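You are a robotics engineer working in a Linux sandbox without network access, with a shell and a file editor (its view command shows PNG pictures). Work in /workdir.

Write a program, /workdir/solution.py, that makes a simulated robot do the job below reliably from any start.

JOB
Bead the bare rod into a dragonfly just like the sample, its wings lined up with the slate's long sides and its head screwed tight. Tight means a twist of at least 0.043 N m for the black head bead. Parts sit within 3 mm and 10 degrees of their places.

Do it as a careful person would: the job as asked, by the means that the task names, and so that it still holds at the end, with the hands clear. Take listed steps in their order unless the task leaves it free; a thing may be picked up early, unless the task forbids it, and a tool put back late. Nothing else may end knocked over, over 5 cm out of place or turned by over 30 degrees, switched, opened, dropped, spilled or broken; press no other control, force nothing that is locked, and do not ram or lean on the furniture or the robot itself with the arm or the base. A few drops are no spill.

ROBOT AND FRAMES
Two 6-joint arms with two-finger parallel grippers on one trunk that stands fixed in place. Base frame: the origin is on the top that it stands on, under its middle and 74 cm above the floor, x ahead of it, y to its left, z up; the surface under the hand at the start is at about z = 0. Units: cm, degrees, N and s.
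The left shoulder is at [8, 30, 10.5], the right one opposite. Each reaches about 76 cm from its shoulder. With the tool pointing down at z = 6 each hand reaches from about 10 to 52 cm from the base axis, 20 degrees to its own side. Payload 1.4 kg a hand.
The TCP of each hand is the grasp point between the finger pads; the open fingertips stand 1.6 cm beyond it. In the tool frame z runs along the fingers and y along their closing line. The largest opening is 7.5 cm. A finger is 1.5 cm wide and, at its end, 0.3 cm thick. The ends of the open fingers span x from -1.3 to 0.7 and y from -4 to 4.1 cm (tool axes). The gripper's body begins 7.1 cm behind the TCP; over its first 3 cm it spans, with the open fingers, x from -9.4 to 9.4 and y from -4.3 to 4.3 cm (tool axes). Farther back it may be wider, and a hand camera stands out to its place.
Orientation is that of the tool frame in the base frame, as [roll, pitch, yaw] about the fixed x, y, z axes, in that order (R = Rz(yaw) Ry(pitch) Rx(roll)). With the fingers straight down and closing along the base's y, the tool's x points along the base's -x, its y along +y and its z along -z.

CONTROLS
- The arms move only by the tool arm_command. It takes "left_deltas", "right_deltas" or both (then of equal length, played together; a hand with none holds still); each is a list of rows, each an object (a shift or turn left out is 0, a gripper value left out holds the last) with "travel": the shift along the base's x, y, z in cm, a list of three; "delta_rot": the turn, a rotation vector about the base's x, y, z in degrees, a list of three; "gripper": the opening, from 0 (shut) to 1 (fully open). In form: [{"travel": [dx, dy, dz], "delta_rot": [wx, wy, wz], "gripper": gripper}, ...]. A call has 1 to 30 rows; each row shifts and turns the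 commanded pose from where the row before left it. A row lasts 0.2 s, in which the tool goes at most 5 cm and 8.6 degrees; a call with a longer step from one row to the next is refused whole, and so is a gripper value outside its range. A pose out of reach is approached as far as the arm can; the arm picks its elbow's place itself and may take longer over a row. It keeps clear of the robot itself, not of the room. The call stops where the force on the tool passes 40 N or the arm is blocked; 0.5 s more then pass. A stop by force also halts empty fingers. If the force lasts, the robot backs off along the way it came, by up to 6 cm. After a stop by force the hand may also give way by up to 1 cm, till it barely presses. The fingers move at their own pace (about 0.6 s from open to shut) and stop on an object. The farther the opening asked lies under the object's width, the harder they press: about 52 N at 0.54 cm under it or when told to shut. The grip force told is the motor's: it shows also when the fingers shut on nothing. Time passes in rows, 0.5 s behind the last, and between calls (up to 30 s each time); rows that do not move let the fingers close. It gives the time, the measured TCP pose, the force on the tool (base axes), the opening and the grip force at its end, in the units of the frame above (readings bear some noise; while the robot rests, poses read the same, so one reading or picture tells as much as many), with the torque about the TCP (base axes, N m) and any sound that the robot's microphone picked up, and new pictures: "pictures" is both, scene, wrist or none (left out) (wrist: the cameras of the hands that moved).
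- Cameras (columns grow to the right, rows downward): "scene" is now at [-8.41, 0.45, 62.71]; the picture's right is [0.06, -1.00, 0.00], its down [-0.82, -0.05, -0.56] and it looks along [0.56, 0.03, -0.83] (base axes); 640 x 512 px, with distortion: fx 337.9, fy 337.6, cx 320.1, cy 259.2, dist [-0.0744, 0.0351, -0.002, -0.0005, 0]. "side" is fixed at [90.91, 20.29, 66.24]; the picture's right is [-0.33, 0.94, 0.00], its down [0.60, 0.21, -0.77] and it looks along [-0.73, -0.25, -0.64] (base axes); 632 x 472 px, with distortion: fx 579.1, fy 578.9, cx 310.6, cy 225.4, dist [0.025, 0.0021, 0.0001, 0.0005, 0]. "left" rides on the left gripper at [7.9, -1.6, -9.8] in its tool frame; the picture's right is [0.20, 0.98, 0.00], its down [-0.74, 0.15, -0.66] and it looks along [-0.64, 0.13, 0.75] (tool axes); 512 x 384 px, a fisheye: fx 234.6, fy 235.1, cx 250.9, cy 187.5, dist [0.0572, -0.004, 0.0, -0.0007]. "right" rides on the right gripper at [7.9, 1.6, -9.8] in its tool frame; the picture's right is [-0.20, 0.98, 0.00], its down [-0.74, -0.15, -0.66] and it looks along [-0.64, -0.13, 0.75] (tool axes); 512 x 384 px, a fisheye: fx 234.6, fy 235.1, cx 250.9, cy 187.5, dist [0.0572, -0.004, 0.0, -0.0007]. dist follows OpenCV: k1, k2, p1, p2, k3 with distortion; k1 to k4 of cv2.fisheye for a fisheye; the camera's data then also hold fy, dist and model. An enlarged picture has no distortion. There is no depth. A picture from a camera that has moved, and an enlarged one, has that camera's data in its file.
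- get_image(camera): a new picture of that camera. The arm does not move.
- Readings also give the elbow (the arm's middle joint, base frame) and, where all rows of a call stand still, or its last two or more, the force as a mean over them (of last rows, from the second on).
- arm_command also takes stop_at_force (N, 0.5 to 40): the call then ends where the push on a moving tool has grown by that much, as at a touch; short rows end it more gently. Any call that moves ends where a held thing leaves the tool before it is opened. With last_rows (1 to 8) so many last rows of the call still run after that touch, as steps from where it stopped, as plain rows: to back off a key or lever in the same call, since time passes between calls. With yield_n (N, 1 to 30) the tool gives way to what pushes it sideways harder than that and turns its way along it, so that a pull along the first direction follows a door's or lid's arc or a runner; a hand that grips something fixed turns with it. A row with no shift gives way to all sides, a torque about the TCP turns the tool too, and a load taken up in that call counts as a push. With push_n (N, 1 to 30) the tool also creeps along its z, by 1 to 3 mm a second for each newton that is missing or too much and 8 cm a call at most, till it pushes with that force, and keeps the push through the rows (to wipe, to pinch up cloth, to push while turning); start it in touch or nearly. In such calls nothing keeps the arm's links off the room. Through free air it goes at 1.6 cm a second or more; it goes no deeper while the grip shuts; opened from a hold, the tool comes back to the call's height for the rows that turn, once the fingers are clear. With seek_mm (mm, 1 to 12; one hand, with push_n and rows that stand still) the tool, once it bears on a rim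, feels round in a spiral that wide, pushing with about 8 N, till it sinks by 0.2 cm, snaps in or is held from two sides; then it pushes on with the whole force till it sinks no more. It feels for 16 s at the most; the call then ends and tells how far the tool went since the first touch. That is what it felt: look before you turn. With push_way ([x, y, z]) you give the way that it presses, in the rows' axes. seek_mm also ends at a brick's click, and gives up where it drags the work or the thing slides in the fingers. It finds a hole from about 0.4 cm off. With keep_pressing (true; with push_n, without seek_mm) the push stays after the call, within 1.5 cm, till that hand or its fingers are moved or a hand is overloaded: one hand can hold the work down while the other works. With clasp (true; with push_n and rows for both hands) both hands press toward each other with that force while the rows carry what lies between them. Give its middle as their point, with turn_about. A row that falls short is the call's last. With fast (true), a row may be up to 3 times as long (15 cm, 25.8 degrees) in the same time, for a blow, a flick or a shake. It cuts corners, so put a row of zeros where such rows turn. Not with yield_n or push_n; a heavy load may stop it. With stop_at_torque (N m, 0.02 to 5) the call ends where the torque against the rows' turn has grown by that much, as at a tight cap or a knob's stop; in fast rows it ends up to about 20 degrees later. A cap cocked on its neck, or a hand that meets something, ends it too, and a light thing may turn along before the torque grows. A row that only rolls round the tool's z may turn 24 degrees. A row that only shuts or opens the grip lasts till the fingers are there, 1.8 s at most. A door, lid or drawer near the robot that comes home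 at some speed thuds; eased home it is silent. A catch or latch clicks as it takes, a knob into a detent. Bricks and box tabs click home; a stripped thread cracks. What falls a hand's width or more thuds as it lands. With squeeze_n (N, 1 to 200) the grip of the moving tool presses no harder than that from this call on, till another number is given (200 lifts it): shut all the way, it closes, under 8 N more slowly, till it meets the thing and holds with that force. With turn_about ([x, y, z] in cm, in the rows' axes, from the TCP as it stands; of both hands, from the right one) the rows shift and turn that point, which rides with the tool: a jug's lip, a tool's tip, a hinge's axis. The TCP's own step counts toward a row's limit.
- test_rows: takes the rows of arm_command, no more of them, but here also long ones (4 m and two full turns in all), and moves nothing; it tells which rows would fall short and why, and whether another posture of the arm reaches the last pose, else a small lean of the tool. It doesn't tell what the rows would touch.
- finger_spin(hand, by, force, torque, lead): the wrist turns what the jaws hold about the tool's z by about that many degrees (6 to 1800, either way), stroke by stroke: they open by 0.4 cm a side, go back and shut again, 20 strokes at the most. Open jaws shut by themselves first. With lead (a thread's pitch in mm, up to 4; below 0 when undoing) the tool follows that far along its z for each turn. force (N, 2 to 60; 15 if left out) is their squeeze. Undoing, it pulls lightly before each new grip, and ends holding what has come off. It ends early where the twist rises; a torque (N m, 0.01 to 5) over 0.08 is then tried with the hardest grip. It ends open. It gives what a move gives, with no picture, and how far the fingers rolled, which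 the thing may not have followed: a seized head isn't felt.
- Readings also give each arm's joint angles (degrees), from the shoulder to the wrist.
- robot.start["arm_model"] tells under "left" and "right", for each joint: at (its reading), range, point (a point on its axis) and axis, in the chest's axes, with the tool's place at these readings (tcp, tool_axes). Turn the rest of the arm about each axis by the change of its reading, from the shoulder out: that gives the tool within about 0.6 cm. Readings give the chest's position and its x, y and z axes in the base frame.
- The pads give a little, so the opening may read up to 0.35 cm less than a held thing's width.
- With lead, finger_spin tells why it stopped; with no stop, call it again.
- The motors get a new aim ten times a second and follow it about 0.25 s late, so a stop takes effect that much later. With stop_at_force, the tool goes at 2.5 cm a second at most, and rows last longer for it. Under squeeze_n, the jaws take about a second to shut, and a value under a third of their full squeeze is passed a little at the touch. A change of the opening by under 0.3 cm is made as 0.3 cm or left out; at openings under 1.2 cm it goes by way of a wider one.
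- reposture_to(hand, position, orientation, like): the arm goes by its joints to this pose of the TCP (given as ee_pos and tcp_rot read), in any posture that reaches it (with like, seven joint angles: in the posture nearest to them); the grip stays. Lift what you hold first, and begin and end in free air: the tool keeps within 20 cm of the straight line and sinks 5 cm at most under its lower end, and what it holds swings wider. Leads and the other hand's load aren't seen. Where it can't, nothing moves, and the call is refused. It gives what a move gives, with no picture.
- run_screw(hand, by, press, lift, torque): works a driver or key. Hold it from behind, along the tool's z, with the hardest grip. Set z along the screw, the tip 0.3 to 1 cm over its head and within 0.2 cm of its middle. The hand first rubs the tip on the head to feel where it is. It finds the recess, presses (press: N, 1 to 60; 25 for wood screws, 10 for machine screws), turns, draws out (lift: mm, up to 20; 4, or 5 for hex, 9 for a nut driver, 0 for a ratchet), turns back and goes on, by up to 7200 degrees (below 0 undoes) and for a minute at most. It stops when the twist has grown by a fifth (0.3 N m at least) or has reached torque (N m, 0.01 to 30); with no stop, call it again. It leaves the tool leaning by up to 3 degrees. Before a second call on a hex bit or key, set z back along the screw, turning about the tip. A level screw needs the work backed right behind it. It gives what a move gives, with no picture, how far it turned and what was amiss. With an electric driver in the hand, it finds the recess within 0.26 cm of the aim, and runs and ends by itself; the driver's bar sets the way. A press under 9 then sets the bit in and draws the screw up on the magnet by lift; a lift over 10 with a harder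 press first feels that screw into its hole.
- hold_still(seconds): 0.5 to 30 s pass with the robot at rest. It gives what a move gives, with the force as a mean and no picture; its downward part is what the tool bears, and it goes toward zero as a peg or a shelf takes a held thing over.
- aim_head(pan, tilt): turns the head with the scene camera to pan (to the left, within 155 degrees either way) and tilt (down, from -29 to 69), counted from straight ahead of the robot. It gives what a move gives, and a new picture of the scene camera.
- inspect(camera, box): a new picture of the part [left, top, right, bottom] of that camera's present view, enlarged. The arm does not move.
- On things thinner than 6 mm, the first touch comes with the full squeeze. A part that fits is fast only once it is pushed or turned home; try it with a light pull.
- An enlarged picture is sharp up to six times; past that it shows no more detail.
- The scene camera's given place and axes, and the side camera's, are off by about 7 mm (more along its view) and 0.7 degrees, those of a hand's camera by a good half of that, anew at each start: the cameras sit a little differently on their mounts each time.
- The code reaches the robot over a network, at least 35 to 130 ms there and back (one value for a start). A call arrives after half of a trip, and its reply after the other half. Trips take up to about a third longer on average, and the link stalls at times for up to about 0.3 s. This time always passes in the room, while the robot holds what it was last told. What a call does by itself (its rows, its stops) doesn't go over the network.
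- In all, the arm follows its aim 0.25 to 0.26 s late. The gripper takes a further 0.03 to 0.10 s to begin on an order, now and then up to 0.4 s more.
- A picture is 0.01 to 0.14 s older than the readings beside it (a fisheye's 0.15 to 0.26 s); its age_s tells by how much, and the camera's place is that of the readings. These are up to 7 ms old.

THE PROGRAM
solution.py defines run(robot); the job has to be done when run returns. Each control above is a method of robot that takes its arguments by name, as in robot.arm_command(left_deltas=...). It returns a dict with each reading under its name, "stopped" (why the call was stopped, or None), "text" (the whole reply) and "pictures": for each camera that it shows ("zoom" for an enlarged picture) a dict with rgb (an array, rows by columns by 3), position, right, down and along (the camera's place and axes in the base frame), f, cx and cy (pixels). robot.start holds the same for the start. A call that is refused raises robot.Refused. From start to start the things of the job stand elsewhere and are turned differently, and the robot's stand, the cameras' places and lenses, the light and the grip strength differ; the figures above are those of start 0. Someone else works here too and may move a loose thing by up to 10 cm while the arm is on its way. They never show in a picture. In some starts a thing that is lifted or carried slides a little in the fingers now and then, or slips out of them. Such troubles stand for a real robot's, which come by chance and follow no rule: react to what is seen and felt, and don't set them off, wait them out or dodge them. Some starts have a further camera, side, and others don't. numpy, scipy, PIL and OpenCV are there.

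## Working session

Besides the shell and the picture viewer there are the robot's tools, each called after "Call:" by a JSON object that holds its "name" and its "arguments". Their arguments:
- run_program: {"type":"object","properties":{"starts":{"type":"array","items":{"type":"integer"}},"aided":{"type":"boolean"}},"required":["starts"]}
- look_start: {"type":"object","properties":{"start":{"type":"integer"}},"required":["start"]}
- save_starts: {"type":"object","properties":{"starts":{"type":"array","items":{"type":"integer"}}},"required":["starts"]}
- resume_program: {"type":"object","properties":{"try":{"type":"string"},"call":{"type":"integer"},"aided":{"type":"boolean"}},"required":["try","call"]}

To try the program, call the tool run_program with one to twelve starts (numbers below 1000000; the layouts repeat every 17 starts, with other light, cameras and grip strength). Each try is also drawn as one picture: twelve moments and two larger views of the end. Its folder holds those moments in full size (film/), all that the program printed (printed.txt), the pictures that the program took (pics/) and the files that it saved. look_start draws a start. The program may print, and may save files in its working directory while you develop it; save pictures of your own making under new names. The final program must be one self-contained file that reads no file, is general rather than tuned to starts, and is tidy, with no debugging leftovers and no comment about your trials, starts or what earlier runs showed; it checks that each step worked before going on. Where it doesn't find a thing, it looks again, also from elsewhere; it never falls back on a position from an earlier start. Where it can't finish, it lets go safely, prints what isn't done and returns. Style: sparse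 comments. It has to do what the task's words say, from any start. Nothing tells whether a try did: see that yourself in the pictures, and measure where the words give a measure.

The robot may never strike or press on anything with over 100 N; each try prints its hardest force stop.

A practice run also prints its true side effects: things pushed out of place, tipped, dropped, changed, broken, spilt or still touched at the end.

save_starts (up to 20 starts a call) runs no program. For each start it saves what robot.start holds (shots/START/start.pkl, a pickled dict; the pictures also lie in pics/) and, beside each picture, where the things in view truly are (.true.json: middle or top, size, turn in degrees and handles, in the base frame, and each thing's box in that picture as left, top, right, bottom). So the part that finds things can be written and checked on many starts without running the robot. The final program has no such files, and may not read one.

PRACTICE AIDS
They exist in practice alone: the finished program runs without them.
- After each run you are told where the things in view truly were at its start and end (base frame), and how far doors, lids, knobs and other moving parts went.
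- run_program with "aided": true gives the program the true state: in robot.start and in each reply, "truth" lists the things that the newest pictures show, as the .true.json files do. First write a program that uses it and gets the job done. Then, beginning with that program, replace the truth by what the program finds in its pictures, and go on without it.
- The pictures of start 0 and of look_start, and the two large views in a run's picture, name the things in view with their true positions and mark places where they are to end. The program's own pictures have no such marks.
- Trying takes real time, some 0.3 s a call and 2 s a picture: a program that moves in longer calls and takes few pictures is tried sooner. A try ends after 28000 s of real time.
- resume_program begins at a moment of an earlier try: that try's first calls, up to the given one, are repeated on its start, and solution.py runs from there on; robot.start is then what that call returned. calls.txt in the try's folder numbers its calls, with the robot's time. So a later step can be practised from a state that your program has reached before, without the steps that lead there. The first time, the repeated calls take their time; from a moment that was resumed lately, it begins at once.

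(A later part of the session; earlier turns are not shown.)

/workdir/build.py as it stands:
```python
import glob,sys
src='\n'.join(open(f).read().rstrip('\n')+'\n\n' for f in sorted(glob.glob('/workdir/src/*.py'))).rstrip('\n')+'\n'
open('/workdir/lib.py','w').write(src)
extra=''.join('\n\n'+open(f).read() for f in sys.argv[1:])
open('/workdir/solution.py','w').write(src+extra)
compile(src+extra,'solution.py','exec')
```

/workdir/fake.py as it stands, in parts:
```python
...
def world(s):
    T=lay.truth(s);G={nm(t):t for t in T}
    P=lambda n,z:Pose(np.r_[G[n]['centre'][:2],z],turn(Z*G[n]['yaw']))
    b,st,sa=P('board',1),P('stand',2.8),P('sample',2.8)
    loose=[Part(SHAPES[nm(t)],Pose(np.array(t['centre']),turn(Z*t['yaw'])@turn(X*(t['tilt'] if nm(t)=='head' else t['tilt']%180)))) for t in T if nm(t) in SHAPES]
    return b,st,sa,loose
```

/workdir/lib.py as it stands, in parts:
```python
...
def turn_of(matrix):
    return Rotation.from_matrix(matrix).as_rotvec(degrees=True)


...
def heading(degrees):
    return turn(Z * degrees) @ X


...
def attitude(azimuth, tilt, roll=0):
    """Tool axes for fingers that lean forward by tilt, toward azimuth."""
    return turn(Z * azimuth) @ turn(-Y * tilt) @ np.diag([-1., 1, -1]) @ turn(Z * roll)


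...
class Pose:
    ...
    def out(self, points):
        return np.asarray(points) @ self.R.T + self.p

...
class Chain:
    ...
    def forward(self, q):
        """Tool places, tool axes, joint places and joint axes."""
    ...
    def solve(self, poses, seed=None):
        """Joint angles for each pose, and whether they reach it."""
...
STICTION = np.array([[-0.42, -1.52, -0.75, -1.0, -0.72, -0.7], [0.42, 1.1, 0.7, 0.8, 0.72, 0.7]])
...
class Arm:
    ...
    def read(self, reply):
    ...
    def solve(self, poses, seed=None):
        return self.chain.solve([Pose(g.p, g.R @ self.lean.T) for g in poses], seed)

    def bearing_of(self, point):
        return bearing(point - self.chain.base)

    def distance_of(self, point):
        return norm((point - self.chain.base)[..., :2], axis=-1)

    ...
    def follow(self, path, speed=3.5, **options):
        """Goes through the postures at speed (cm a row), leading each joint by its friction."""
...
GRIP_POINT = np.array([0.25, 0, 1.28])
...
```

```bash
cd /workdir && cat fake.py && cat > t11.py <<'E'
from fake import *
np.set_printoptions(precision=1,suppress=True,linewidth=200)
b=world(12)
for arm in b.arms:
    print(arm.name,arm.chain.low,arm.chain.high)
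    for p in ([39.9,5.3],[36.6,6.8],[45,0]):
      for z in (19.5,21,23.5):
        pt=np.array([*p,z]);out=[]
        for tilt in (25,30,35,40,45,50):
            R=attitude(arm.bearing_of(pt)+12*arm.side,tilt)
            q,ok=arm.chain.solve([Pose(pt-R@GRIP_POINT,R)])
            out.append(f'{tilt}:{q[0,3]:.0f}{"" if ok[0] else "!"}')
        print(p,z,f'd{arm.distance_of(pt):.0f}',*out,q[0])
E
python t11.py
```

```text
from lib import *
import dbg,pickle,lay
ORDER=[SHAPES[n] for n in 'purple blue green blue green orange gold pink teal white gold head'.split()]
def nm(t): return next(n for n in list(SHAPES)+['board','stand','sample'] if n in t['name'])
class Rb: start=pickle.load(open('/workdir/shots/0/start.pkl','rb'))
def world(s):
    T=lay.truth(s);G={nm(t):t for t in T}
    P=lambda n,z:Pose(np.r_[G[n]['centre'][:2],z],turn(Z*G[n]['yaw']))
    b,st,sa=P('board',1),P('stand',2.8),P('sample',2.8)
    loose=[Part(SHAPES[nm(t)],Pose(np.array(t['centre']),turn(Z*t['yaw'])@turn(X*(t['tilt'] if nm(t)=='head' else t['tilt']%180)))) for t in T if nm(t) in SHAPES]
    return b,st,sa,looseTraceback (most recent call last):
  File "/workdir/t11.py", line 4, in <module>
    for arm in b.arms:
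               ^^^^^^
AttributeError: 'tuple' object has no attribute 'arms'
```

```bash
cd /workdir && sed -n 70,400p runs/017_start12/log.txt | grep -v "choose_grasp\|look_at_load\|close_in\|examine" | sed 's/TRUE slate \[[^]]*\] y[-0-9.]* t[0-9]* |//' | cut -c1-130 | head -150
```

```text
384#306 survey [39.75  5.09  2.8 ]z[0. 0. 1.]x-1 ['pu', 'bl', 'gr', 'bl', 'gr', 'or', 'go', 'pi', 'te', 'wh', 'go', 'he'] pink[23.
429#333 touch_down R 2.50 -> True 
433#336 set_down  R -> None 
470#361 find_tip  R -> None [0.03 1.64 1.25]
470#362 find_tip  L -> None [ 0.07 -1.35  0.88]
472#365 measure_gap  L -> [ 0.31 -0.26  0.91] ax[ 0.01 -0.  ]  blue [40.2, 4.9, 19.7] y-56.0 t1 | blue [35.7, -16.6, 0.7] y38.0 t0
481#373 measure_gap  L -> [-0.26  0.18  0.4 ] ax[ 0.04 -0.03]  blue [39.6, 5.4, 19.1] y-56.0 t3 | blue [35.7, -16.6, 0.7] y38.0 t0
484#377 measure_gap  L -> [-0.1   0.05  0.36] ax[ 0.03 -0.02]  blue [39.8, 5.2, 19.1] y-56.0 t3 | blue [35.7, -16.6, 0.7] y38.0 t0
484#379 measure_gap  L -> [-0.11  0.05  0.37] ax[ 0.03 -0.02]  blue [39.8, 5.2, 19.1] y-56.0 t3 | blue [35.7, -16.6, 0.7] y38.0 t0
484#381 measure_gap  L -> [-0.11  0.05  0.37] ax[ 0.03 -0.02]  blue [39.8, 5.2, 19.1] y-56.0 t3 | blue [35.7, -16.6, 0.7] y38.0 t0
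484#383 measure_gap  L -> [-0.11  0.05  0.37] ax[ 0.03 -0.02]  blue [39.8, 5.2, 19.1] y-56.0 t3 | blue [35.7, -16.6, 0.7] y38.0 t0
484#385 measure_gap  L -> [-0.11  0.05  0.37] ax[ 0.03 -0.02]  blue [39.8, 5.2, 19.1] y-56.0 t3 | blue [35.7, -16.6, 0.7] y38.0 t0
484#387 measure_gap  L -> [-0.1   0.05  0.37] ax[ 0.03 -0.02]  blue [39.8, 5.2, 19.1] y-56.0 t3 | blue [35.7, -16.6, 0.7] y38.0 t0
484#389 measure_gap  L -> [-0.11  0.05  0.37] ax[ 0.03 -0.02]  blue [39.8, 5.2, 19.1] y-56.0 t3 | blue [35.7, -16.6, 0.7] y38.0 t0
489#391 slide_on  L 0.37 -> True 
490#392 HEARD  thud
492#394 is_threaded  R -> True  blue [39.8, 5.2, 5.1] y-55.0 t0 | blue [35.7, -16.6, 0.7] y38.0 t0
532#421 find_tip  L -> None [-0.12 -1.37  1.63]
532#422 find_tip  R -> None [-0.09  1.59  1.48]
535#425 measure_gap  R -> [-0.29  0.15  1.71] ax[-0.   -0.01]  green [39.8, 5.4, 20.6] y-8.0 t1 | green [53.6, -7.7, 1.7] y-25.0 t
542#432 measure_gap  R -> [ 0.15 -0.13  0.42] ax[0.   0.03]  green [40.0, 5.1, 19.2] y-8.0 t1 | green [53.6, -7.7, 1.7] y-25.0 t0
551#440 measure_gap  R -> [-0.01 -0.04  0.53] ax[0.01 0.02]  green [39.9, 5.2, 19.3] y-9.0 t1 | green [53.6, -7.7, 1.7] y-25.0 t0
560#448 measure_gap  R -> [-0.18 -0.09  0.4 ] ax[0.02 0.03]  green [39.7, 5.2, 19.1] y-9.0 t2 | green [53.6, -7.7, 1.7] y-25.0 t0
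569#456 measure_gap  R -> [-0.06 -0.11  0.35] ax[0.01 0.04]  green [39.8, 5.2, 19.0] y-8.0 t2 | green [53.6, -7.7, 1.7] y-25.0 t0
569#458 measure_gap  R -> [-0.08 -0.1   0.3 ] ax[0.01 0.04]  green [39.8, 5.2, 19.0] y-8.0 t2 | green [53.6, -7.7, 1.7] y-25.0 t0
569#460 measure_gap  R -> [-0.08 -0.1   0.3 ] ax[0.01 0.04]  green [39.8, 5.2, 19.0] y-8.0 t2 | green [53.6, -7.7, 1.7] y-25.0 t0
569#462 measure_gap  R -> [-0.08 -0.1   0.3 ] ax[0.01 0.04]  green [39.8, 5.2, 19.0] y-8.0 t2 | green [53.6, -7.7, 1.7] y-25.0 t0
569#464 measure_gap  R -> [-0.08 -0.1   0.3 ] ax[0.01 0.04]  green [39.8, 5.2, 19.0] y-8.0 t2 | green [53.6, -7.7, 1.7] y-25.0 t0
569#466 measure_gap  R -> [-0.09 -0.1   0.3 ] ax[0.01 0.04]  green [39.7, 5.2, 19.0] y-8.0 t2 | green [53.6, -7.7, 1.7] y-25.0 t0
576#471 slide_on  R 0.30 -> False 
576#473 find_tip  L -> None [ 0.1  -1.38  1.75]
576#474 find_tip  R -> None [0.08 1.6  1.32]
578#477 measure_gap  R -> [-0.04  0.43  1.32] ax[-0. -0.]  green [40.0, 5.7, 20.3] y-9.0 t1 | green [53.6, -7.7, 1.7] y-25.0 t0
586#484 measure_gap  R -> [ 0.13 -0.26  0.27] ax[-0.    0.04]  green [40.0, 5.0, 19.0] y-9.0 t3 | green [53.6, -7.7, 1.7] y-25.0 t
592#490 measure_gap  R -> [-0.11 -0.06  0.27] ax[0.01 0.02]  green [39.8, 5.2, 19.0] y-10.0 t3 | green [53.6, -7.7, 1.7] y-25.0 t0
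594#492 slide_on  R 0.27 -> True 
595#493 HEARD  thud
598#495 is_threaded  L -> True  green [39.9, 5.2, 6.5] y-11.0 t0 | green [53.6, -7.7, 1.7] y-25.0 t0
634#517 find_tip  L -> None [ 0.2  -1.35  2.1 ]
634#518 find_tip  R -> None [0.07 1.7  1.36]
636#521 measure_gap  R -> [0.29 0.18 0.84] ax[0. 0.]  blue [39.8, 5.3, 5.1] y-55.0 t0 | blue [40.2, 5.5, 19.6] y52.0 t0
645#529 measure_gap  R -> [-0.39 -0.33  1.15] ax[0.02 0.02]  blue [39.8, 5.3, 5.1] y-55.0 t0 | blue [39.6, 5.0, 19.9] y52.0 t1
648#533 measure_gap  R -> [ 0.01 -0.14  0.54] ax[0.02 0.02]  blue [39.8, 5.3, 5.1] y-55.0 t0 | blue [39.9, 5.2, 19.3] y52.0 t2
654#539 measure_gap  R -> [-0.13 -0.08  0.34] ax[0.02 0.02]  blue [39.8, 5.3, 5.1] y-55.0 t0 | blue [39.8, 5.2, 19.1] y51.0 t2
654#541 measure_gap  R -> [-0.11 -0.08  0.35] ax[0.02 0.02]  blue [39.8, 5.3, 5.1] y-55.0 t0 | blue [39.8, 5.2, 19.1] y51.0 t2
654#543 measure_gap  R -> [-0.12 -0.08  0.34] ax[0.02 0.02]  blue [39.8, 5.3, 5.1] y-55.0 t0 | blue [39.8, 5.2, 19.1] y52.0 t2
654#545 measure_gap  R -> [-0.12 -0.08  0.34] ax[0.02 0.02]  blue [39.8, 5.3, 5.1] y-55.0 t0 | blue [39.8, 5.2, 19.1] y52.0 t2
654#547 measure_gap  R -> [-0.12 -0.07  0.35] ax[0.02 0.02]  blue [39.8, 5.3, 5.1] y-55.0 t0 | blue [39.8, 5.2, 19.1] y52.0 t2
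654#549 measure_gap  R -> [-0.12 -0.07  0.35] ax[0.02 0.02]  blue [39.8, 5.3, 5.1] y-55.0 t0 | blue [39.8, 5.2, 19.1] y52.0 t2
654#551 measure_gap  R -> [-0.13 -0.07  0.35] ax[0.02 0.02]  blue [39.8, 5.3, 5.1] y-55.0 t0 | blue [39.8, 5.2, 19.1] y52.0 t2
663#557 measure_gap  R -> [-0.04 -0.    0.4 ] ax[0.01 0.02]  blue [39.8, 5.3, 5.1] y-55.0 t0 | blue [39.9, 5.3, 19.1] y52.0 t1
666#561 measure_gap  R -> [-0.08 -0.09  0.37] ax[0.01 0.02]  blue [39.8, 5.3, 5.1] y-55.0 t0 | blue [39.9, 5.2, 19.1] y52.0 t1
668#563 slide_on  R 0.37 -> True 
669#564 HEARD  thud
672#566 is_threaded  L -> True  blue [39.8, 5.3, 5.1] y-55.0 t0 | blue [39.9, 5.3, 7.9] y52.0 t0
717#590 find_tip  L -> None [ 0.43 -1.49  2.04]
717#591 find_tip  R -> None [0.06 1.64 1.31]
720#594 measure_gap  R -> [-0.01  0.31  1.04] ax[-0. -0.]  green [39.9, 5.3, 6.5] y-11.0 t0 | green [39.9, 5.6, 19.8] y-18.0 t1
727#601 measure_gap  R -> [-0.03 -0.23  0.46] ax[0.01 0.03]  green [39.9, 5.3, 6.5] y-11.0 t0 | green [39.9, 5.1, 19.2] y-18.0 t2
736#609 measure_gap  R -> [ 0.02 -0.06  0.73] ax[0.02 0.04]  green [39.9, 5.3, 6.5] y-11.0 t0 | green [40.0, 5.2, 19.4] y-19.0 t2
745#617 measure_gap  R -> [0.01 0.03 0.9 ] ax[0.01 0.03]  green [39.9, 5.3, 6.5] y-11.0 t0 | green [40.0, 5.3, 19.7] y-19.0 t2
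754#625 measure_gap  R -> [ 0.   -0.09  0.48] ax[0.02 0.03]  green [39.9, 5.3, 6.5] y-11.0 t0 | green [40.0, 5.2, 19.2] y-19.0 t2
756#628 measure_gap  R -> [-0.05 -0.09  0.46] ax[0.02 0.04]  green [39.9, 5.3, 6.5] y-11.0 t0 | green [39.9, 5.2, 19.2] y-18.0 t2
756#630 measure_gap  R -> [-0.05 -0.08  0.46] ax[0.02 0.04]  green [39.9, 5.3, 6.5] y-11.0 t0 | green [39.9, 5.2, 19.2] y-18.0 t2
756#632 measure_gap  R -> [-0.04 -0.08  0.46] ax[0.02 0.04]  green [39.9, 5.3, 6.5] y-11.0 t0 | green [39.9, 5.2, 19.2] y-18.0 t2
756#634 measure_gap  R -> [-0.04 -0.08  0.46] ax[0.02 0.04]  green [39.9, 5.3, 6.5] y-11.0 t0 | green [39.9, 5.2, 19.2] y-18.0 t2
760#638 slide_on  R 0.46 -> True 
765#641 is_threaded  L -> True  green [39.9, 5.3, 6.5] y-11.0 t0 | green [39.8, 5.2, 9.3] y-22.0 t0
794#659 find_tip  R -> None [0.16 1.6  1.14]
794#660 find_tip  L -> None [ 0.05 -1.23  0.85]
797#663 measure_gap  L -> [ 0.31 -0.21  1.24] ax[-0. -0.]  orange [40.4, 5.0, 19.6] y158.0 t1
806#671 measure_gap  L -> [0.17 0.1  0.24] ax[ 0.02 -0.03]  orange [40.1, 5.3, 18.9] y157.0 t3
814#679 measure_gap  L -> [-0.24  0.02  0.44] ax[ 0.04 -0.01]  orange [39.7, 5.3, 19.2] y158.0 t3
816#682 measure_gap  L -> [-0.04  0.04  0.47] ax[ 0.03 -0.02]  orange [39.9, 5.3, 19.2] y157.0 t3
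818#685 measure_gap  L -> [-0.08  0.07  0.43] ax[ 0.03 -0.02]  orange [39.8, 5.3, 19.2] y157.0 t3
818#687 measure_gap  L -> [-0.09  0.07  0.46] ax[ 0.03 -0.02]  orange [39.8, 5.3, 19.2] y157.0 t3
818#689 measure_gap  L -> [-0.08  0.07  0.45] ax[ 0.03 -0.02]  orange [39.8, 5.3, 19.2] y157.0 t3
818#691 measure_gap  L -> [-0.08  0.08  0.44] ax[ 0.03 -0.02]  orange [39.8, 5.3, 19.2] y157.0 t3
818#693 measure_gap  L -> [-0.08  0.07  0.45] ax[ 0.03 -0.02]  orange [39.8, 5.3, 19.2] y157.0 t3
821#695 slide_on  L 0.45 -> True 
825#698 is_threaded  R -> True  orange [39.9, 5.3, 10.7] y159.0 t0
831#699 REACH ['left hand out of reach, approached as far as the arm can: row 21 (row 21: the arm would meet the other arm; short 
841#714 survey [39.75  5.15  2.8 ]z[0. 0. 1.]x-1 ['pu', 'bl', 'gr', 'bl', 'gr', 'or', 'go', 'pi', 'te', 'wh', 'go', 'he'] pink[23.
880#734 find_tip  L -> None [-0.41 -1.24  2.18]
880#735 find_tip  R -> None [0.07 1.52 1.38]
882#738 measure_gap  R -> [0.28 0.45 1.21] ax[-0.   -0.01]  gold [40.2, 5.7, 19.8] y80.0 t1 | gold [57.8, -2.0, 1.5] y-132.0 t0
891#746 measure_gap  R -> [ 0.05 -0.16  0.49] ax[0.01 0.03]  gold [40.0, 5.1, 19.1] y80.0 t2 | gold [57.8, -2.0, 1.5] y-132.0 t0
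894#750 measure_gap  R -> [ 0.03 -0.06  0.55] ax[0.01 0.02]  gold [40.0, 5.2, 19.1] y80.0 t1 | gold [57.8, -2.0, 1.5] y-132.0 t0
903#758 measure_gap  R -> [-0.18 -0.04  0.75] ax[0.02 0.02]  gold [39.9, 5.3, 19.5] y79.0 t1 | gold [57.8, -2.0, 1.5] y-132.0 t0
911#766 measure_gap  R -> [-0.17 -0.12  0.54] ax[0.04 0.04]  gold [39.8, 5.2, 19.1] y79.0 t3 | gold [57.8, -2.0, 1.5] y-132.0 t0
920#774 measure_gap  R -> [ 0.01 -0.05  0.77] ax[0.03 0.04]  gold [39.9, 5.2, 19.3] y79.0 t2 | gold [57.8, -2.0, 1.5] y-132.0 t0
929#782 measure_gap  R -> [0.06 0.06 0.68] ax[0.04 0.05]  gold [40.0, 5.3, 19.2] y79.0 t2 | gold [57.8, -2.0, 1.5] y-132.0 t0
938#790 measure_gap  R -> [-0.13 -0.13  0.33] ax[0.06 0.06]  gold [39.7, 5.1, 18.9] y78.0 t3 | gold [57.8, -2.0, 1.5] y-132.0 t0
947#798 measure_gap  R -> [-0.3  -0.19  0.97] ax[0.05 0.05]  gold [39.7, 5.1, 19.5] y78.0 t2 | gold [57.8, -2.0, 1.5] y-132.0 t0
956#806 measure_gap  R -> [ 0.29  0.27 -0.01] ax[0.05 0.06]  gold [40.3, 5.5, 18.5] y79.0 t11 | gold [57.8, -2.0, 1.5] y-132.0 t0
964#814 measure_gap  R -> [ 0.27  0.15 -0.  ] ax[0.05 0.07]  gold [40.2, 5.5, 18.5] y79.0 t6 | gold [57.8, -2.0, 1.5] y-132.0 t0
973#822 measure_gap  R -> [0.17 0.32 1.49] ax[0.02 0.03]  gold [40.3, 5.6, 20.2] y79.0 t0 | gold [57.8, -2.0, 1.5] y-132.0 t0
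982#830 measure_gap  R -> [0.8  0.77 1.49] ax[0.01 0.02]  gold [40.7, 6.0, 20.0] y79.0 t1 | gold [57.8, -2.0, 1.5] y-132.0 t0
991#838 measure_gap  R -> [-0.13  0.07  0.56] ax[0.05 0.06]  gold [39.9, 5.4, 19.1] y80.0 t3 | gold [57.8, -2.0, 1.5] y-132.0 t0
1010#849 touch_down R 2.50 -> True 
1014#852 set_down  R -> None 
1024#867 survey [39.76  5.11  2.8 ]z[0. 0. 1.]x-1 ['pu', 'bl', 'gr', 'bl', 'gr', 'or', 'go', 'pi', 'te', 'wh', 'go', 'he'] pink[23
1057#883 find_tip  L -> None [ 0.14 -1.39  2.13]
1057#884 find_tip  R -> None [-0.05  1.63  1.26]
1059#887 measure_gap  R -> [0.44 0.13 0.89] ax[0. 0.]  gold [40.4, 5.4, 19.4] y102.0 t2 | gold [57.8, -2.0, 1.5] y-132.0 t0
1068#895 measure_gap  R -> [-0.2   0.04  1.06] ax[0.05 0.02]  gold [39.9, 5.3, 19.6] y102.0 t4 | gold [57.8, -2.0, 1.5] y-132.0 t0
1077#903 measure_gap  R -> [0.07 0.21 1.59] ax[0.02 0.01]  gold [40.4, 5.6, 20.4] y103.0 t2 | gold [57.8, -2.0, 1.5] y-132.0 t0
1086#911 measure_gap  R -> [0.33 0.02 0.25] ax[0.07 0.05]  gold [40.1, 5.3, 18.6] y102.0 t7 | gold [57.8, -2.0, 1.5] y-132.0 t0
1095#919 measure_gap  R -> [0.48 0.56 1.49] ax[0.03 0.01]  gold [40.5, 5.8, 20.0] y103.0 t4 | gold [57.8, -2.0, 1.5] y-132.0 t0
1104#927 measure_gap  R -> [0.45 0.53 2.  ] ax[ 0.02 -0.  ]  gold [40.4, 5.8, 20.5] y103.0 t4 | gold [57.8, -2.0, 1.5] y-132.0 t0
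1112#935 measure_gap  R -> [0.91 0.77 0.4 ] ax[0.04 0.03]  gold [40.7, 6.0, 18.8] y102.0 t5 | gold [57.8, -2.0, 1.5] y-132.0 t0
1121#943 measure_gap  R -> [-0.65 -0.19  1.39] ax[0.05 0.03]  gold [39.6, 5.1, 20.3] y102.0 t4 | gold [57.8, -2.0, 1.5] y-132.0 t0
1130#951 measure_gap  R -> [ 0.16 -0.    0.11] ax[0.06 0.05]  gold [40.1, 5.2, 18.6] y102.0 t6 | gold [57.8, -2.0, 1.5] y-132.0 t0
1138#959 measure_gap  R -> [-0.05 -0.21  0.15] ax[0.06 0.05]  gold [39.8, 5.0, 18.6] y102.0 t6 | gold [57.8, -2.0, 1.5] y-132.0 t0
1147#967 measure_gap  R -> [-0.02 -0.08  0.13] ax[0.05 0.03]  gold [39.9, 5.2, 18.2] y102.0 t5 | gold [57.8, -2.0, 1.5] y-132.0 t0
1149#969 slide_on  R 0.13 -> True 
1153#972 is_threaded  L -> True  gold [39.9, 5.2, 11.9] y103.0 t0 | gold [57.8, -2.0, 1.5] y-132.0 t0
1181#993 find_tip  R -> None [0.06 1.19 2.04]
1181#994 find_tip  L -> None [ 0.02 -1.31  0.74]
1184#997 measure_gap  L -> [ 0.25 -0.16  1.03] ax[-0.  0.]  pink [40.1, 5.0, 19.1] y6.0 t5
1192#1005 measure_gap  L -> [-0.19  0.06  0.74] ax[ 0.02 -0.02]  pink [39.7, 5.3, 18.8] y4.0 t7
1200#1012 measure_gap  L -> [-0.01  0.07  0.51] ax[ 0.02 -0.02]  pink [39.8, 5.3, 18.6] y6.0 t6
1202#1015 measure_gap  L -> [-0.05  0.11  0.51] ax[ 0.02 -0.03]  pink [39.8, 5.3, 18.6] y5.0 t7
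1202#1017 measure_gap  L -> [-0.05  0.11  0.52] ax[ 0.02 -0.03]  pink [39.8, 5.3, 18.6] y5.0 t7
1202#1019 measure_gap  L -> [-0.05  0.11  0.52] ax[ 0.02 -0.03]  pink [39.8, 5.3, 18.6] y5.0 t7
1202#1021 measure_gap  L -> [-0.04  0.11  0.52] ax[ 0.02 -0.03]  pink [39.8, 5.3, 18.6] y5.0 t7
1202#1023 measure_gap  L -> [-0.03  0.11  0.53] ax[ 0.02 -0.03]  pink [39.8, 5.3, 18.6] y5.0 t7
1205#1026 measure_gap  L -> [-0.08  0.06  0.52] ax[ 0.02 -0.02]  pink [39.8, 5.3, 18.6] y5.0 t7
1205#1028 measure_gap  L -> [-0.07  0.06  0.53] ax[ 0.02 -0.02]  pink [39.8, 5.3, 18.6] y5.0 t7
1208#1030 slide_on  L 0.53 -> True 
1211#1033 is_threaded  R -> True  pink [39.9, 5.2, 12.4] y5.0 t0
1241#1053 touch_down R 2.50 -> True 
1246#1056 set_down  R -> None 
1267#1072 touch_down R 2.50 -> True 
1272#1075 set_down  R -> None 
1308#1103 touch_down R 2.50 -> True 
1313#1106 set_down  R -> None 
1343#1127 find_tip  L -> None [ 0.   -1.45  1.82]
1343#1128 find_tip  R -> None [-0.08  1.58  1.78]
1345#1131 measure_gap  R -> [-0.28  0.03  1.17] ax[0.01 0.01]  large [39.6, 5.3, 20.0] y-111.0 t0
1350#1136 measure_gap  R -> [-0.07 -0.11  0.48] ax[0.01 0.02]  large [39.8, 5.2, 19.3] y-110.0 t1
1350#1138 measure_gap  R -> [-0.12 -0.12  0.45] ax[0.01 0.02]  large [39.8, 5.2, 19.3] y-110.0 t1
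1359#1146 measure_gap  R -> [ 0.09 -0.03  0.21] ax[0.02 0.02]  large [39.8, 5.2, 18.8] y-112.0 t1
1368#1154 measure_gap  R -> [-0.01 -0.11  0.27] ax[-0.    0.01]  large [39.7, 5.1, 18.8] y-110.0 t1
1374#1160 measure_gap  R -> [-0.02 -0.07  0.25] ax[-0.    0.01]  large [39.7, 5.2, 18.8] y-110.0 t1
1374#1162 measure_gap  R -> [-0.   -0.07  0.28] ax[-0.    0.01]  large [39.7, 5.2, 18.8] y-110.0 t1
1377#1165 measure_gap  R -> [-0.02 -0.06  0.26] ax[0.   0.01]  large [39.7, 5.2, 18.8] y-111.0 t1
1377#1167 measure_gap  R -> [-0.03 -0.06  0.26] ax[0.   0.01]  large [39.7, 5.2, 18.8] y-111.0 t1
1379#1169 slide_on  R 0.26 -> True 
1383#1172 is_threaded  L -> True  large [39.9, 5.2, 14.3] y-111.0 t0
```

```bash
cd /workdir && tail -n +1 exp/e1.py exp/e2.py exp/e3.py exp/e4.py exp/e6.py exp/e7.py exp/common.py | cut -c1-200; ls runs | head -30 | tr '\n' ' '
```

```text
==> exp/e1.py <==
import pickle
np.set_printoptions(precision=2,suppress=True,linewidth=170)
class A0:
    def __init__(s,robot,h):
        s.r=robot;s.h=h;st=robot.start
        s.c=Chain(st['arm_model'][h],Pose(np.array(st['chest position']),np.array(st['chest axes']).T))
        s.read(st);s.aim=s.q.copy();s.log=[]
    def read(s,r):
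        s.last=r;s.q=np.array(r[s.h+'_joint angles'])[Chain.USED];s.p=np.array(r[s.h+'_ee_pos'])
    def rows(s,qs):
        p,R,_,_=s.c.forward(np.vstack([s.aim]+list(qs)));s.aim=np.array(qs[-1])
        return [{'travel':list(p[i+1]-p[i]),'delta_rot':list(turn_of(R[i+1]@R[i].T))} for i in range(len(qs))]
def run(robot):
    A=[A0(robot,'left'),A0(robot,'right')]
    def play(tag,Q):
        r=robot.arm_command(**{a.h+'_deltas':a.rows(q) for a,q in zip(A,Q)})
        for a,q in zip(A,Q): a.read(r);a.log.append((tag,np.array(q),a.q.copy(),a.p.copy(),r[a.h+'_wrist_force'],r[a.h+'_wrist_torque']))
    G=[A[0].c.solve([Pose(np.array([37.5,5.5,24]),attitude(-38,35))])[0][0],A[1].c.solve([Pose(np.array([50,-20,6]),attitude(13,35))])[0][0]]
    play('go',[np.linspace(a.q,g+[0,-20,0,0,0,0],12) for a,g in zip(A,G)])
    play('go',[np.linspace(a.aim,g,8) for a,g in zip(A,G)])
    db=np.array([.35,1.4,1,1.3,.75,.8]);rng=np.random.default_rng(0)
    for j in range(5):
        e=np.eye(6)[j]
        for k in range(14):
            s=rng.choice([-1,1]);amp=db[j]+rng.uniform(-.2,1.4)*(.5 if j==0 else 1)
            play(('pulse',j,s*amp),[[a.q+e*s*amp,a.q+e*s*amp,a.q,a.q] for a in A])
        for k in range(10):
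            s=rng.choice([-1,1]);amp=db[j]+rng.uniform(-.3,1.)*(.5 if j==0 else 1)
            play(('step',j,s*amp),[[a.q+e*s*amp]*3 for a in A])
        play('go',[[g]*3 for g in G])
    pickle.dump([a.log for a in A],open('log.pkl','wb'))

==> exp/e2.py <==
def run(robot):
    L,R=Arm(robot,'left'),Arm(robot,'right')
    for a in(L,R):
        m=a.mount;print(a.calibrate(),a.mount.p-m.p,turn_of(a.mount.R@m.R.T))
    go(L,at([45,33,25],attitude(-10,50)))
    go(L,at([53,25,20],attitude(-45,50)))
    for z,zs in((18.5,(18,15.5)),(12.5,(13,10.5)),(7,(7.5,4.5))):
        L.glide(at([53,24,z],attitude(-45,50)))
        for k in zs:L.look(np.array([54,15.5,k]))
    L.glide(at([50,28,25],attitude(-30,50)))
    tip=np.array([37.5,5.5,18])
    go(R,at(tip-15*heading(60)+Z*2,attitude(60,45)),opening=7.5)
    sh=SHAPES['purple'];held=pick(L,sh,[34.8,16.5,1.8],-25,35);tr(robot,'purple','left')
    A=attitude(-38,35);mouth=held.out([0,0,-sh.height/2])
    L.glide(L.tool.shifted(Z*16),3);go(L,at(tip+Z*2,A,mouth))
    tips={'left':tip.copy(),'right':tip.copy()}
    measure(L,R,sh,held,tips,3);tr(robot,'purple,stand','left')
    for k in range(3):
        g=at(tips['left']+Z*.45,A,mouth);print('settle',L.settle(g,.06,.15,point=mouth),L.tool.out(mouth)-g.out(mouth))
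        off=measure(L,R,sh,held,tips,1);tr(robot,'purple,stand','left')
        if norm(off[:2])<.1:break
    J=L.jacobian(L.tool.out(mouth));print(J[:3])
    d=np.zeros(6);d[1]=-(off[2]+.7)/J[2,1];L.nudge(d);print('down',L.tool.out(mouth)-tips['left'],L.force)
    measure(L,R,sh,held,tips,1);tr(robot,'purple,stand','left')
    for k in range(4):
        L.nudge(np.eye(6)[0]*.4);print('side',L.q,L.force);tr(robot,'purple,stand','left')
    L.nudge(np.eye(6)[0]*-1.7);tr(robot,'purple,stand','left')
    r=robot.arm_command(left_deltas=[{'gripper':.5}]);print(r['text'][-300:]);tr(robot,'purple,stand','left')
    L.glide(L.tool.shifted(Z*4))

==> exp/e3.py <==
def run(robot):
    L,R=Arm(robot,'left'),Arm(robot,'right')
    for a in(L,R): a.calibrate()
    tip=np.array([37.5,5.5,18])
    L.glide(L.tool.shifted([-12,0,8]))
    go(L,at(tip-12*heading(-50)+Z*3,attitude(-50,70)),opening=7.5)
    sh=SHAPES['head'];held=pick(R,sh,[49.8,-7.9,2],27,35,8,.4);tr(robot,'black','right')
    A=attitude(75,35);mouth=held.out([0,0,-sh.height/2])
    R.glide(R.tool.shifted(Z*16),3);go(R,at(tip+Z*2,A,mouth))
    tips={'left':tip.copy(),'right':tip.copy()}
    measure(R,L,sh,held,tips,3);tr(robot,'black,stand','left')
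    for k in range(3):
        g=at(tips['right']+Z*.35,A,mouth);print('settle',R.settle(g,.06,.15,point=mouth),R.tool.out(mouth)-g.out(mouth))
        off=measure(R,L,sh,held,tips,1);tr(robot,'black,stand','left')
        if norm(off[:2])<.1:break
    def show(tag):
        print(tag,R.tool.out(mouth)-tips['right'],f'az {bearing(R.tool.R[:,2]):.1f}',R.force,R.torque,R.width,R.stopped or '',end='');tr(robot,'black,stand','left')
    J=R.jacobian(R.tool.out(mouth))
    d=np.zeros(6);d[1]=-(off[2]+.3)/J[2,1];R.nudge(d);show('down');L.look(tips['left'])
    R.nudge(np.eye(6)[1]*.3);show('down');L.look(tips['left'])
    def arc(a0,a1,c,dz=0):
        n=int(abs(a1-a0)/5)+1
        q,ok=R.solve([at(c+Z*dz*s,attitude(a0+(a1-a0)*s,35),mouth) for s in np.linspace(0,1,n+1)[1:]],R.q);R.follow(q)
    for k in range(14):
        c=np.r_[tips['right'][:2],R.tool.out(mouth)[2]]
        arc(75,10,c,-.03);show(f'{k} cw')
        c[2]=R.tool.out(mouth)[2]
        R.grip(3.6,8);arc(10,75,c);R.settle(at(c,A,mouth),.1,.15,point=mouth);show('back')
        if k%3==0:L.look(tips['left'])
        R.grip(0,8)
        if R.width<1:break
    R.grip(4)
    R.glide(R.tool.shifted(Z*4))

==> exp/e4.py <==
def run(robot):
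    L,R=Arm(robot,'left'),Arm(robot,'right')
    for a in(L,R): a.calibrate()
    tip=np.array([37.5,5.5,18])
    L.glide(L.tool.shifted([-12,0,8]))
    go(L,at(tip-12*heading(-50)+Z*3,attitude(-50,70)),opening=7.5)
    sh=SHAPES['head'];held=pick(R,sh,[49.8,-7.9,2],27,35,8,.4);tr(robot,'black','right')
    A=attitude(75,35);mouth=held.out([0,0,-sh.height/2])
    R.glide(R.tool.shifted(Z*16),3);go(R,at(tip+Z*2,A,mouth))
    tips={'left':tip.copy(),'right':tip.copy()}
    measure(R,L,sh,held,tips,3);tr(robot,'black,stand','left')
    for k in range(3):
        g=at(tips['right']+Z*.35,A,mouth);print('settle',R.settle(g,.06,.15,point=mouth),R.tool.out(mouth)-g.out(mouth))
        off=measure(R,L,sh,held,tips,1);tr(robot,'black,stand','left')
        if norm(off[:2])<.1:break
    def show(tag):
        print(tag,R.tool.out(mouth)-tips['right'],f'az {bearing(R.tool.R[:,2]):.1f}',R.torque[2],R.width,str(R.stopped or '')[:100],end='');tr(robot,'black,stand','left')
    J=R.jacobian(R.tool.out(mouth))
    d=np.zeros(6);d[1]=-(off[2]+.3)/J[2,1];R.nudge(d);show('down');L.look(tips['left'])
    R.nudge(np.eye(6)[1]*.3);show('down');L.look(tips['left'])
    def arc(a0,a1,c,dz=0,**kw):
        n=int(abs(a1-a0)/5)+1
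        q,ok=R.solve([at(c+Z*dz*s,attitude(a0+(a1-a0)*s,35),mouth) for s in np.linspace(0,1,n+1)[1:]],R.q);R.follow(q,**kw)
    c=np.r_[tips['right'][:2],R.tool.out(mouth)[2]-.1];lim=[.05,.05,.05,.08,.08,.12,.12,.2,.2,.3,1,1];sq=8
    old=robot.arm_command
    for k in range(60):
        arc(75,10,c,-.05,stop_at_torque=lim[0]);st=R.stopped;show(f'{k} cw {lim[0]} {sq} {R.heard}')
        if st or len(lim)<12 or k>40:lim.pop(0)
        if len(lim)<5:sq=25
        c[2]=max(c[2]-.015,tips['right'][2]-.65)
        R.grip(3.6,8)
        if not lim:break
        arc(bearing(R.tool.R[:,2]),75,c);R.settle(at(c,A,mouth),.15,.2,point=mouth)
        if k%6==0 or st:L.look(tips['left']);R.look(tips['right'])
        R.grip(0,sq)
        if R.width<1:break
    R.grip(4)
    R.glide(R.tool.shifted(Z*4))

==> exp/e6.py <==
def run(robot):
    for h,s in(('left',1),('right',-1)):
        a=Arm(robot,h);m=a.mount;print(a.calibrate(),a.mount.p-m.p,end=' ')
        a.follow(a.solve([Pose(np.array([22,s*33.,24]),attitude(s*10,50))])[0])
    r=robot.aim_head(pan=0,tilt=56);v=mosaic(robot,View(r['pictures']['scene']),31)
    pickle.dump((dict(rgb=(v.rgb*255+.5).astype(np.uint8),f=v.f[0],cx=v.centre[0],cy=v.centre[1],position=v.pose.p,right=v.pose.R[:,0],down=v.pose.R[:,1],along=v.pose.R[:,2]),r['truth']),open('mosaic.

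==> exp/e7.py <==
import pickle
def run(robot):
    rng=np.random.default_rng(1);D=[]
    for n in('right','left'):
        a=Arm(robot,n);s=np.sign(a.chain.base[1]);p=a.chain.base*[1,1,0]+46*heading(-8*s)+Z*20
        a.follow(a.solve([Pose(p,attitude(-8*s,35))])[0]);q0=a.q
        for k in range(36):
            way=np.where(np.abs(a.q-q0)>1.5,np.sign(q0-a.q),rng.choice([-1,1],6))*(rng.random(6)<.75)
            change=way*rng.uniform(.1,.8,6);b=a.q;goal=b+change;led=goal+np.abs(way)*np.where(way<0,*STICTION)
            mode=k%2
            a.play(a.short_steps([led]*3+[goal] if mode==0 else [b+(led-b)*f for f in(.5,.7,.85,.95,1,1)]+[goal]));D.append((n,mode,change,led-b,a.q-b))
    pickle.dump(D,open('n.pkl','wb'))
    a.glide(Pose(np.array([25,22,20.]),attitude(-40,50)))
    try:
        a.follow(a.solve([Pose(np.array([22,3,16.]),attitude(-65,50))])[0])
        q=a.solve([Pose(np.array([20.3,-6.8,5.]),attitude(-80,35))])[0][0];g=a.chain.pose(q);t=a.chain.pose(a.aim)
        print(robot.test_rows(left_deltas=[{'travel':((g.p-t.p)/4).tolist(),'delta_rot':(turn_of(g.R@t.R.T)/4).tolist()}]*4)['text'][:600],q)
    except Setback as e:print(e)

==> exp/common.py <==
import sys,os,pickle,time
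sys.path.insert(0,'/workdir')
import dbg
from PIL import Image
os.makedirs('dbg',exist_ok=True)
_n=[0]
def save_dbg(im,tag):
    _n[0]+=1;Image.fromarray(im).save(f'dbg/{_n[0]:03d}_{tag}.jpg',quality=90)
_locate=locate
def locate(view,shape,guess,reach,ds,ls,hidden=None):
    pose,score=_locate(view,shape,guess,reach,ds,ls,hidden)
    save_dbg(dbg.draw(view,[view.pixels(outline(view,shape,pose,hidden)[0]),view.pixels(guess.p)],f'{_n[0]+1} {shape.name} {score:.2f} d{norm(pose.p-view.pose.p):.2f}\n{pose.p} {pose.R[:,2]}',flip=vie
    return pose,score
def truth(robot,name,cams=('scene',)):
    for c in cams:
        t=robot.get_image(camera=c)['truth'];t=t['things'] if isinstance(t,dict) else t
        t=[x for x in t if any(n in x['name'] for n in name.split(','))]
        if t: return t
    return []
def tr(robot,name,cam='scene'):
    print('   TRUE',' | '.join(f"{x['name'].split()[0]} {x['centre']} y{x['yaw']} t{x['tilt']}" for x in truth(robot,name,(cam,))))
002_start0 003_start0 004_start0 005_start0 006_start0 007_start0 008_start11 008_start15 008_start7 009_start0 009_start12 010_start0 011_start0 012_start0 013_start0 014_start19 014_start21 014_start22 014_start23 014_start24 014_start26 014_start27 014_start28 014_start30 014_start31 014_start32 014_start33 015_start0 015_start12 015_start13 
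```

```bash
cd /workdir && cat > exp/e8.py <<'E'
import pickle
def run(robot):
    rng=np.random.default_rng(1);D=[];A=[Arm(robot,'left'),Arm(robot,'right')];Q0=[]
    for a,d in zip(A,(40,48)):
        p=a.chain.base*[1,1,0]+d*heading(-3*a.side)+Z*21
        a.follow(a.solve([Pose(p,attitude(9*a.side,42))])[0]);Q0.append(a.q.copy())
    def play(tag,P):
        kw={}
        for a,part in zip(A,P):
            p,R,_,_=a.chain.forward(np.vstack([a.aim,part]));t=turn_of(R[1:]@R[:-1].transpose(0,2,1))
            kw[a.name+'_deltas']=[{'travel':x.tolist(),'delta_rot':y.tolist()} for x,y in zip(np.diff(p,axis=0),t)]
        try:r=robot.arm_command(**kw)
        except robot.Refused as e: print(tag,str(e)[:80]);return
        for a,part in zip(A,P):
            b=a.q;a.read(r);a.aim=part[-1];D.append((a.name,tag,np.array(part),b,a.q,r['time_s']))
    s=np.array([.42,1.3,-.72,-.9,.72,.7]);mid=STICTION.mean(0)
    modes={'a':(1,2.2,.8,24),'b':(1,1.6,.8,16),'c':(2,1.5,.7,14),'d':(2,1.3,.8,8),'e':(1,1.6,1.6,11)}
    for k in range(10):
        for m,(rep,hi,lo,n) in modes.items():
            P=[]
            for q0 in Q0:
                g=q0+rng.uniform(-.4,.4,6);amp=np.repeat(np.linspace(hi,lo,n)*(-1)**np.arange(n),rep)*(1 if m!='e' else (-1)**k)
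                P.append(g+np.r_[amp,0][:,None]*s)
            play(m,P)
    for sg in (1,-1):
        for k in range(24):
            play('u%d'%sg,[np.array([a.aim+sg*s*.1]*2) for a in A])
        play('x',[np.array([a.q]*2) for a in A])
    pickle.dump(D,open('n.pkl','wb'))
E
python build.py exp/e8.py
```

```text
(no output)
```

Call:
{"name": "run_program", "arguments": {"starts": [12,0], "aided": true}}

```text
start 12: the program ran to its end; ended at 285 s after 102 calls; force stops 0; side effects: none; picture: runs/018_start12/film.png
truly, at the start (base frame, cm): slate rod stand middle [39.9, 5.3, 9.5], turned 0.0 degrees; purple bead middle [46.9, 12.4, 1.8], turned -116.0 degrees; blue bead middle [36.4, 17.5, 1.7], turned -91.0 degrees; green bead middle [16.3, -5.1, 1.7], turned 14.0 degrees; blue bead middle [25.2, -8.0, 1.7], turned 63.0 degrees; green bead middle [53.6, -7.7, 1.7], turned -25.0 degrees; orange bead middle [31.1, 7.8, 1.7], turned 161.0 degrees; gold spacer bead middle [17.8, 1.5, 1.5], turned 118.0 degrees; pink wing pair middle [22.9, 10.3, 2.4], turned 0.0 degrees; large teal bead middle [37.0, -7.3, 1.8], turned -108.0 degrees; white wing pair middle [22.9, 15.8, 3.5], turned 0.0 degrees; gold spacer bead middle [57.8, -2.0, 1.5], turned -132.0 degrees; black head bead middle [41.9, -2.7, 2.0], turned 0.0 degrees; sample dragonfly middle [56.4, 15.2, 10.2], turned 0.0 degrees; cream bead board middle [39.9, 6.3, 1.5], turned 0.0 degrees; yellow bead middle [56.4, 3.7, 1.7], turned 0.0 degrees
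truly, at the end (base frame, cm): slate rod stand middle [39.9, 5.3, 9.5], turned 0.0 degrees; purple bead middle [46.9, 12.4, 1.8], turned -116.0 degrees; blue bead middle [36.4, 17.5, 1.7], turned -91.0 degrees; green bead middle [16.3, -5.1, 1.7], turned 14.0 degrees; blue bead middle [25.2, -8.0, 1.7], turned 63.0 degrees; green bead middle [53.6, -7.7, 1.7], turned -25.0 degrees; orange bead middle [31.1, 7.8, 1.7], turned 161.0 degrees; gold spacer bead middle [17.8, 1.5, 1.5], turned 118.0 degrees; pink wing pair middle [22.9, 10.3, 2.4], turned 0.0 degrees; large teal bead middle [37.0, -7.3, 1.8], turned -108.0 degrees; white wing pair middle [22.9, 15.8, 3.5], turned 0.0 degrees; gold spacer bead middle [57.8, -2.0, 1.5], turned -132.0 degrees; black head bead middle [41.9, -2.7, 2.0], turned 0.0 degrees; sample dragonfly middle [56.4, 15.2, 10.2], turned 0.0 degrees; cream bead board middle [39.9, 6.3, 1.5], turned 0.0 degrees; yellow bead middle [56.4, 3.7, 1.7], turned 0.0 degrees

start 0: the program ran to its end; ended at 284 s after 102 calls; force stops 0; side effects: none; picture: runs/018_start0/film.png
truly, at the start (base frame, cm): slate rod stand middle [37.5, 5.5, 9.5], turned 0.0 degrees; purple bead middle [34.8, 16.5, 1.8], turned -140.0 degrees; blue bead middle [30.2, 15.1, 1.7], turned 86.0 degrees; green bead middle [15.2, -8.9, 0.7], turned 28.0 degrees; blue bead middle [20.8, -9.1, 0.7], turned -78.0 degrees; green bead middle [30.1, -5.1, 1.7], turned 141.0 degrees; orange bead middle [28.3, 9.4, 1.7], turned -74.0 degrees; gold spacer bead middle [30.6, 23.4, 0.5], turned 61.0 degrees; pink wing pair middle [20.5, 10.5, 2.4], turned 0.0 degrees; large teal bead middle [11.3, 6.5, 1.8], turned 95.0 degrees; white wing pair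 middle [20.5, 16.0, 3.5], turned 0.0 degrees; gold spacer bead middle [57.0, -9.4, 0.5], turned -136.0 degrees; black head bead middle [49.8, -7.9, 2.0], turned 129.0 degrees; sample dragonfly middle [54.0, 15.5, 10.2], turned 0.0 degrees; cream bead board middle [37.5, 6.5, 1.5], turned 0.0 degrees; yellow bead middle [54.0, 4.0, 1.7], turned 0.0 degrees
truly, at the end (base frame, cm): slate rod stand middle [37.5, 5.5, 9.5], turned 0.0 degrees; purple bead middle [34.8, 16.5, 1.8], turned -140.0 degrees; blue bead middle [30.2, 15.1, 1.7], turned 86.0 degrees; green bead middle [15.2, -8.9, 0.7], turned 28.0 degrees; blue bead middle [20.8, -9.1, 0.7], turned -78.0 degrees; green bead middle [30.1, -5.1, 1.7], turned 141.0 degrees; orange bead middle [28.3, 9.4, 1.7], turned -74.0 degrees; gold spacer bead middle [30.6, 23.4, 0.5], turned 61.0 degrees; pink wing pair middle [20.5, 10.5, 2.4], turned 0.0 degrees; large teal bead middle [11.3, 6.5, 1.8], turned 95.0 degrees; white wing pair middle [20.5, 16.0, 3.5], turned 0.0 degrees; gold spacer bead middle [57.0, -9.4, 0.5], turned -136.0 degrees; black head bead middle [49.8, -7.9, 2.0], turned 129.0 degrees; sample dragonfly middle [54.0, 15.5, 10.2], turned 0.0 degrees; cream bead board middle [37.5, 6.5, 1.5], turned 0.0 degrees; yellow bead middle [54.0, 4.0, 1.7], turned 0.0 degrees
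```

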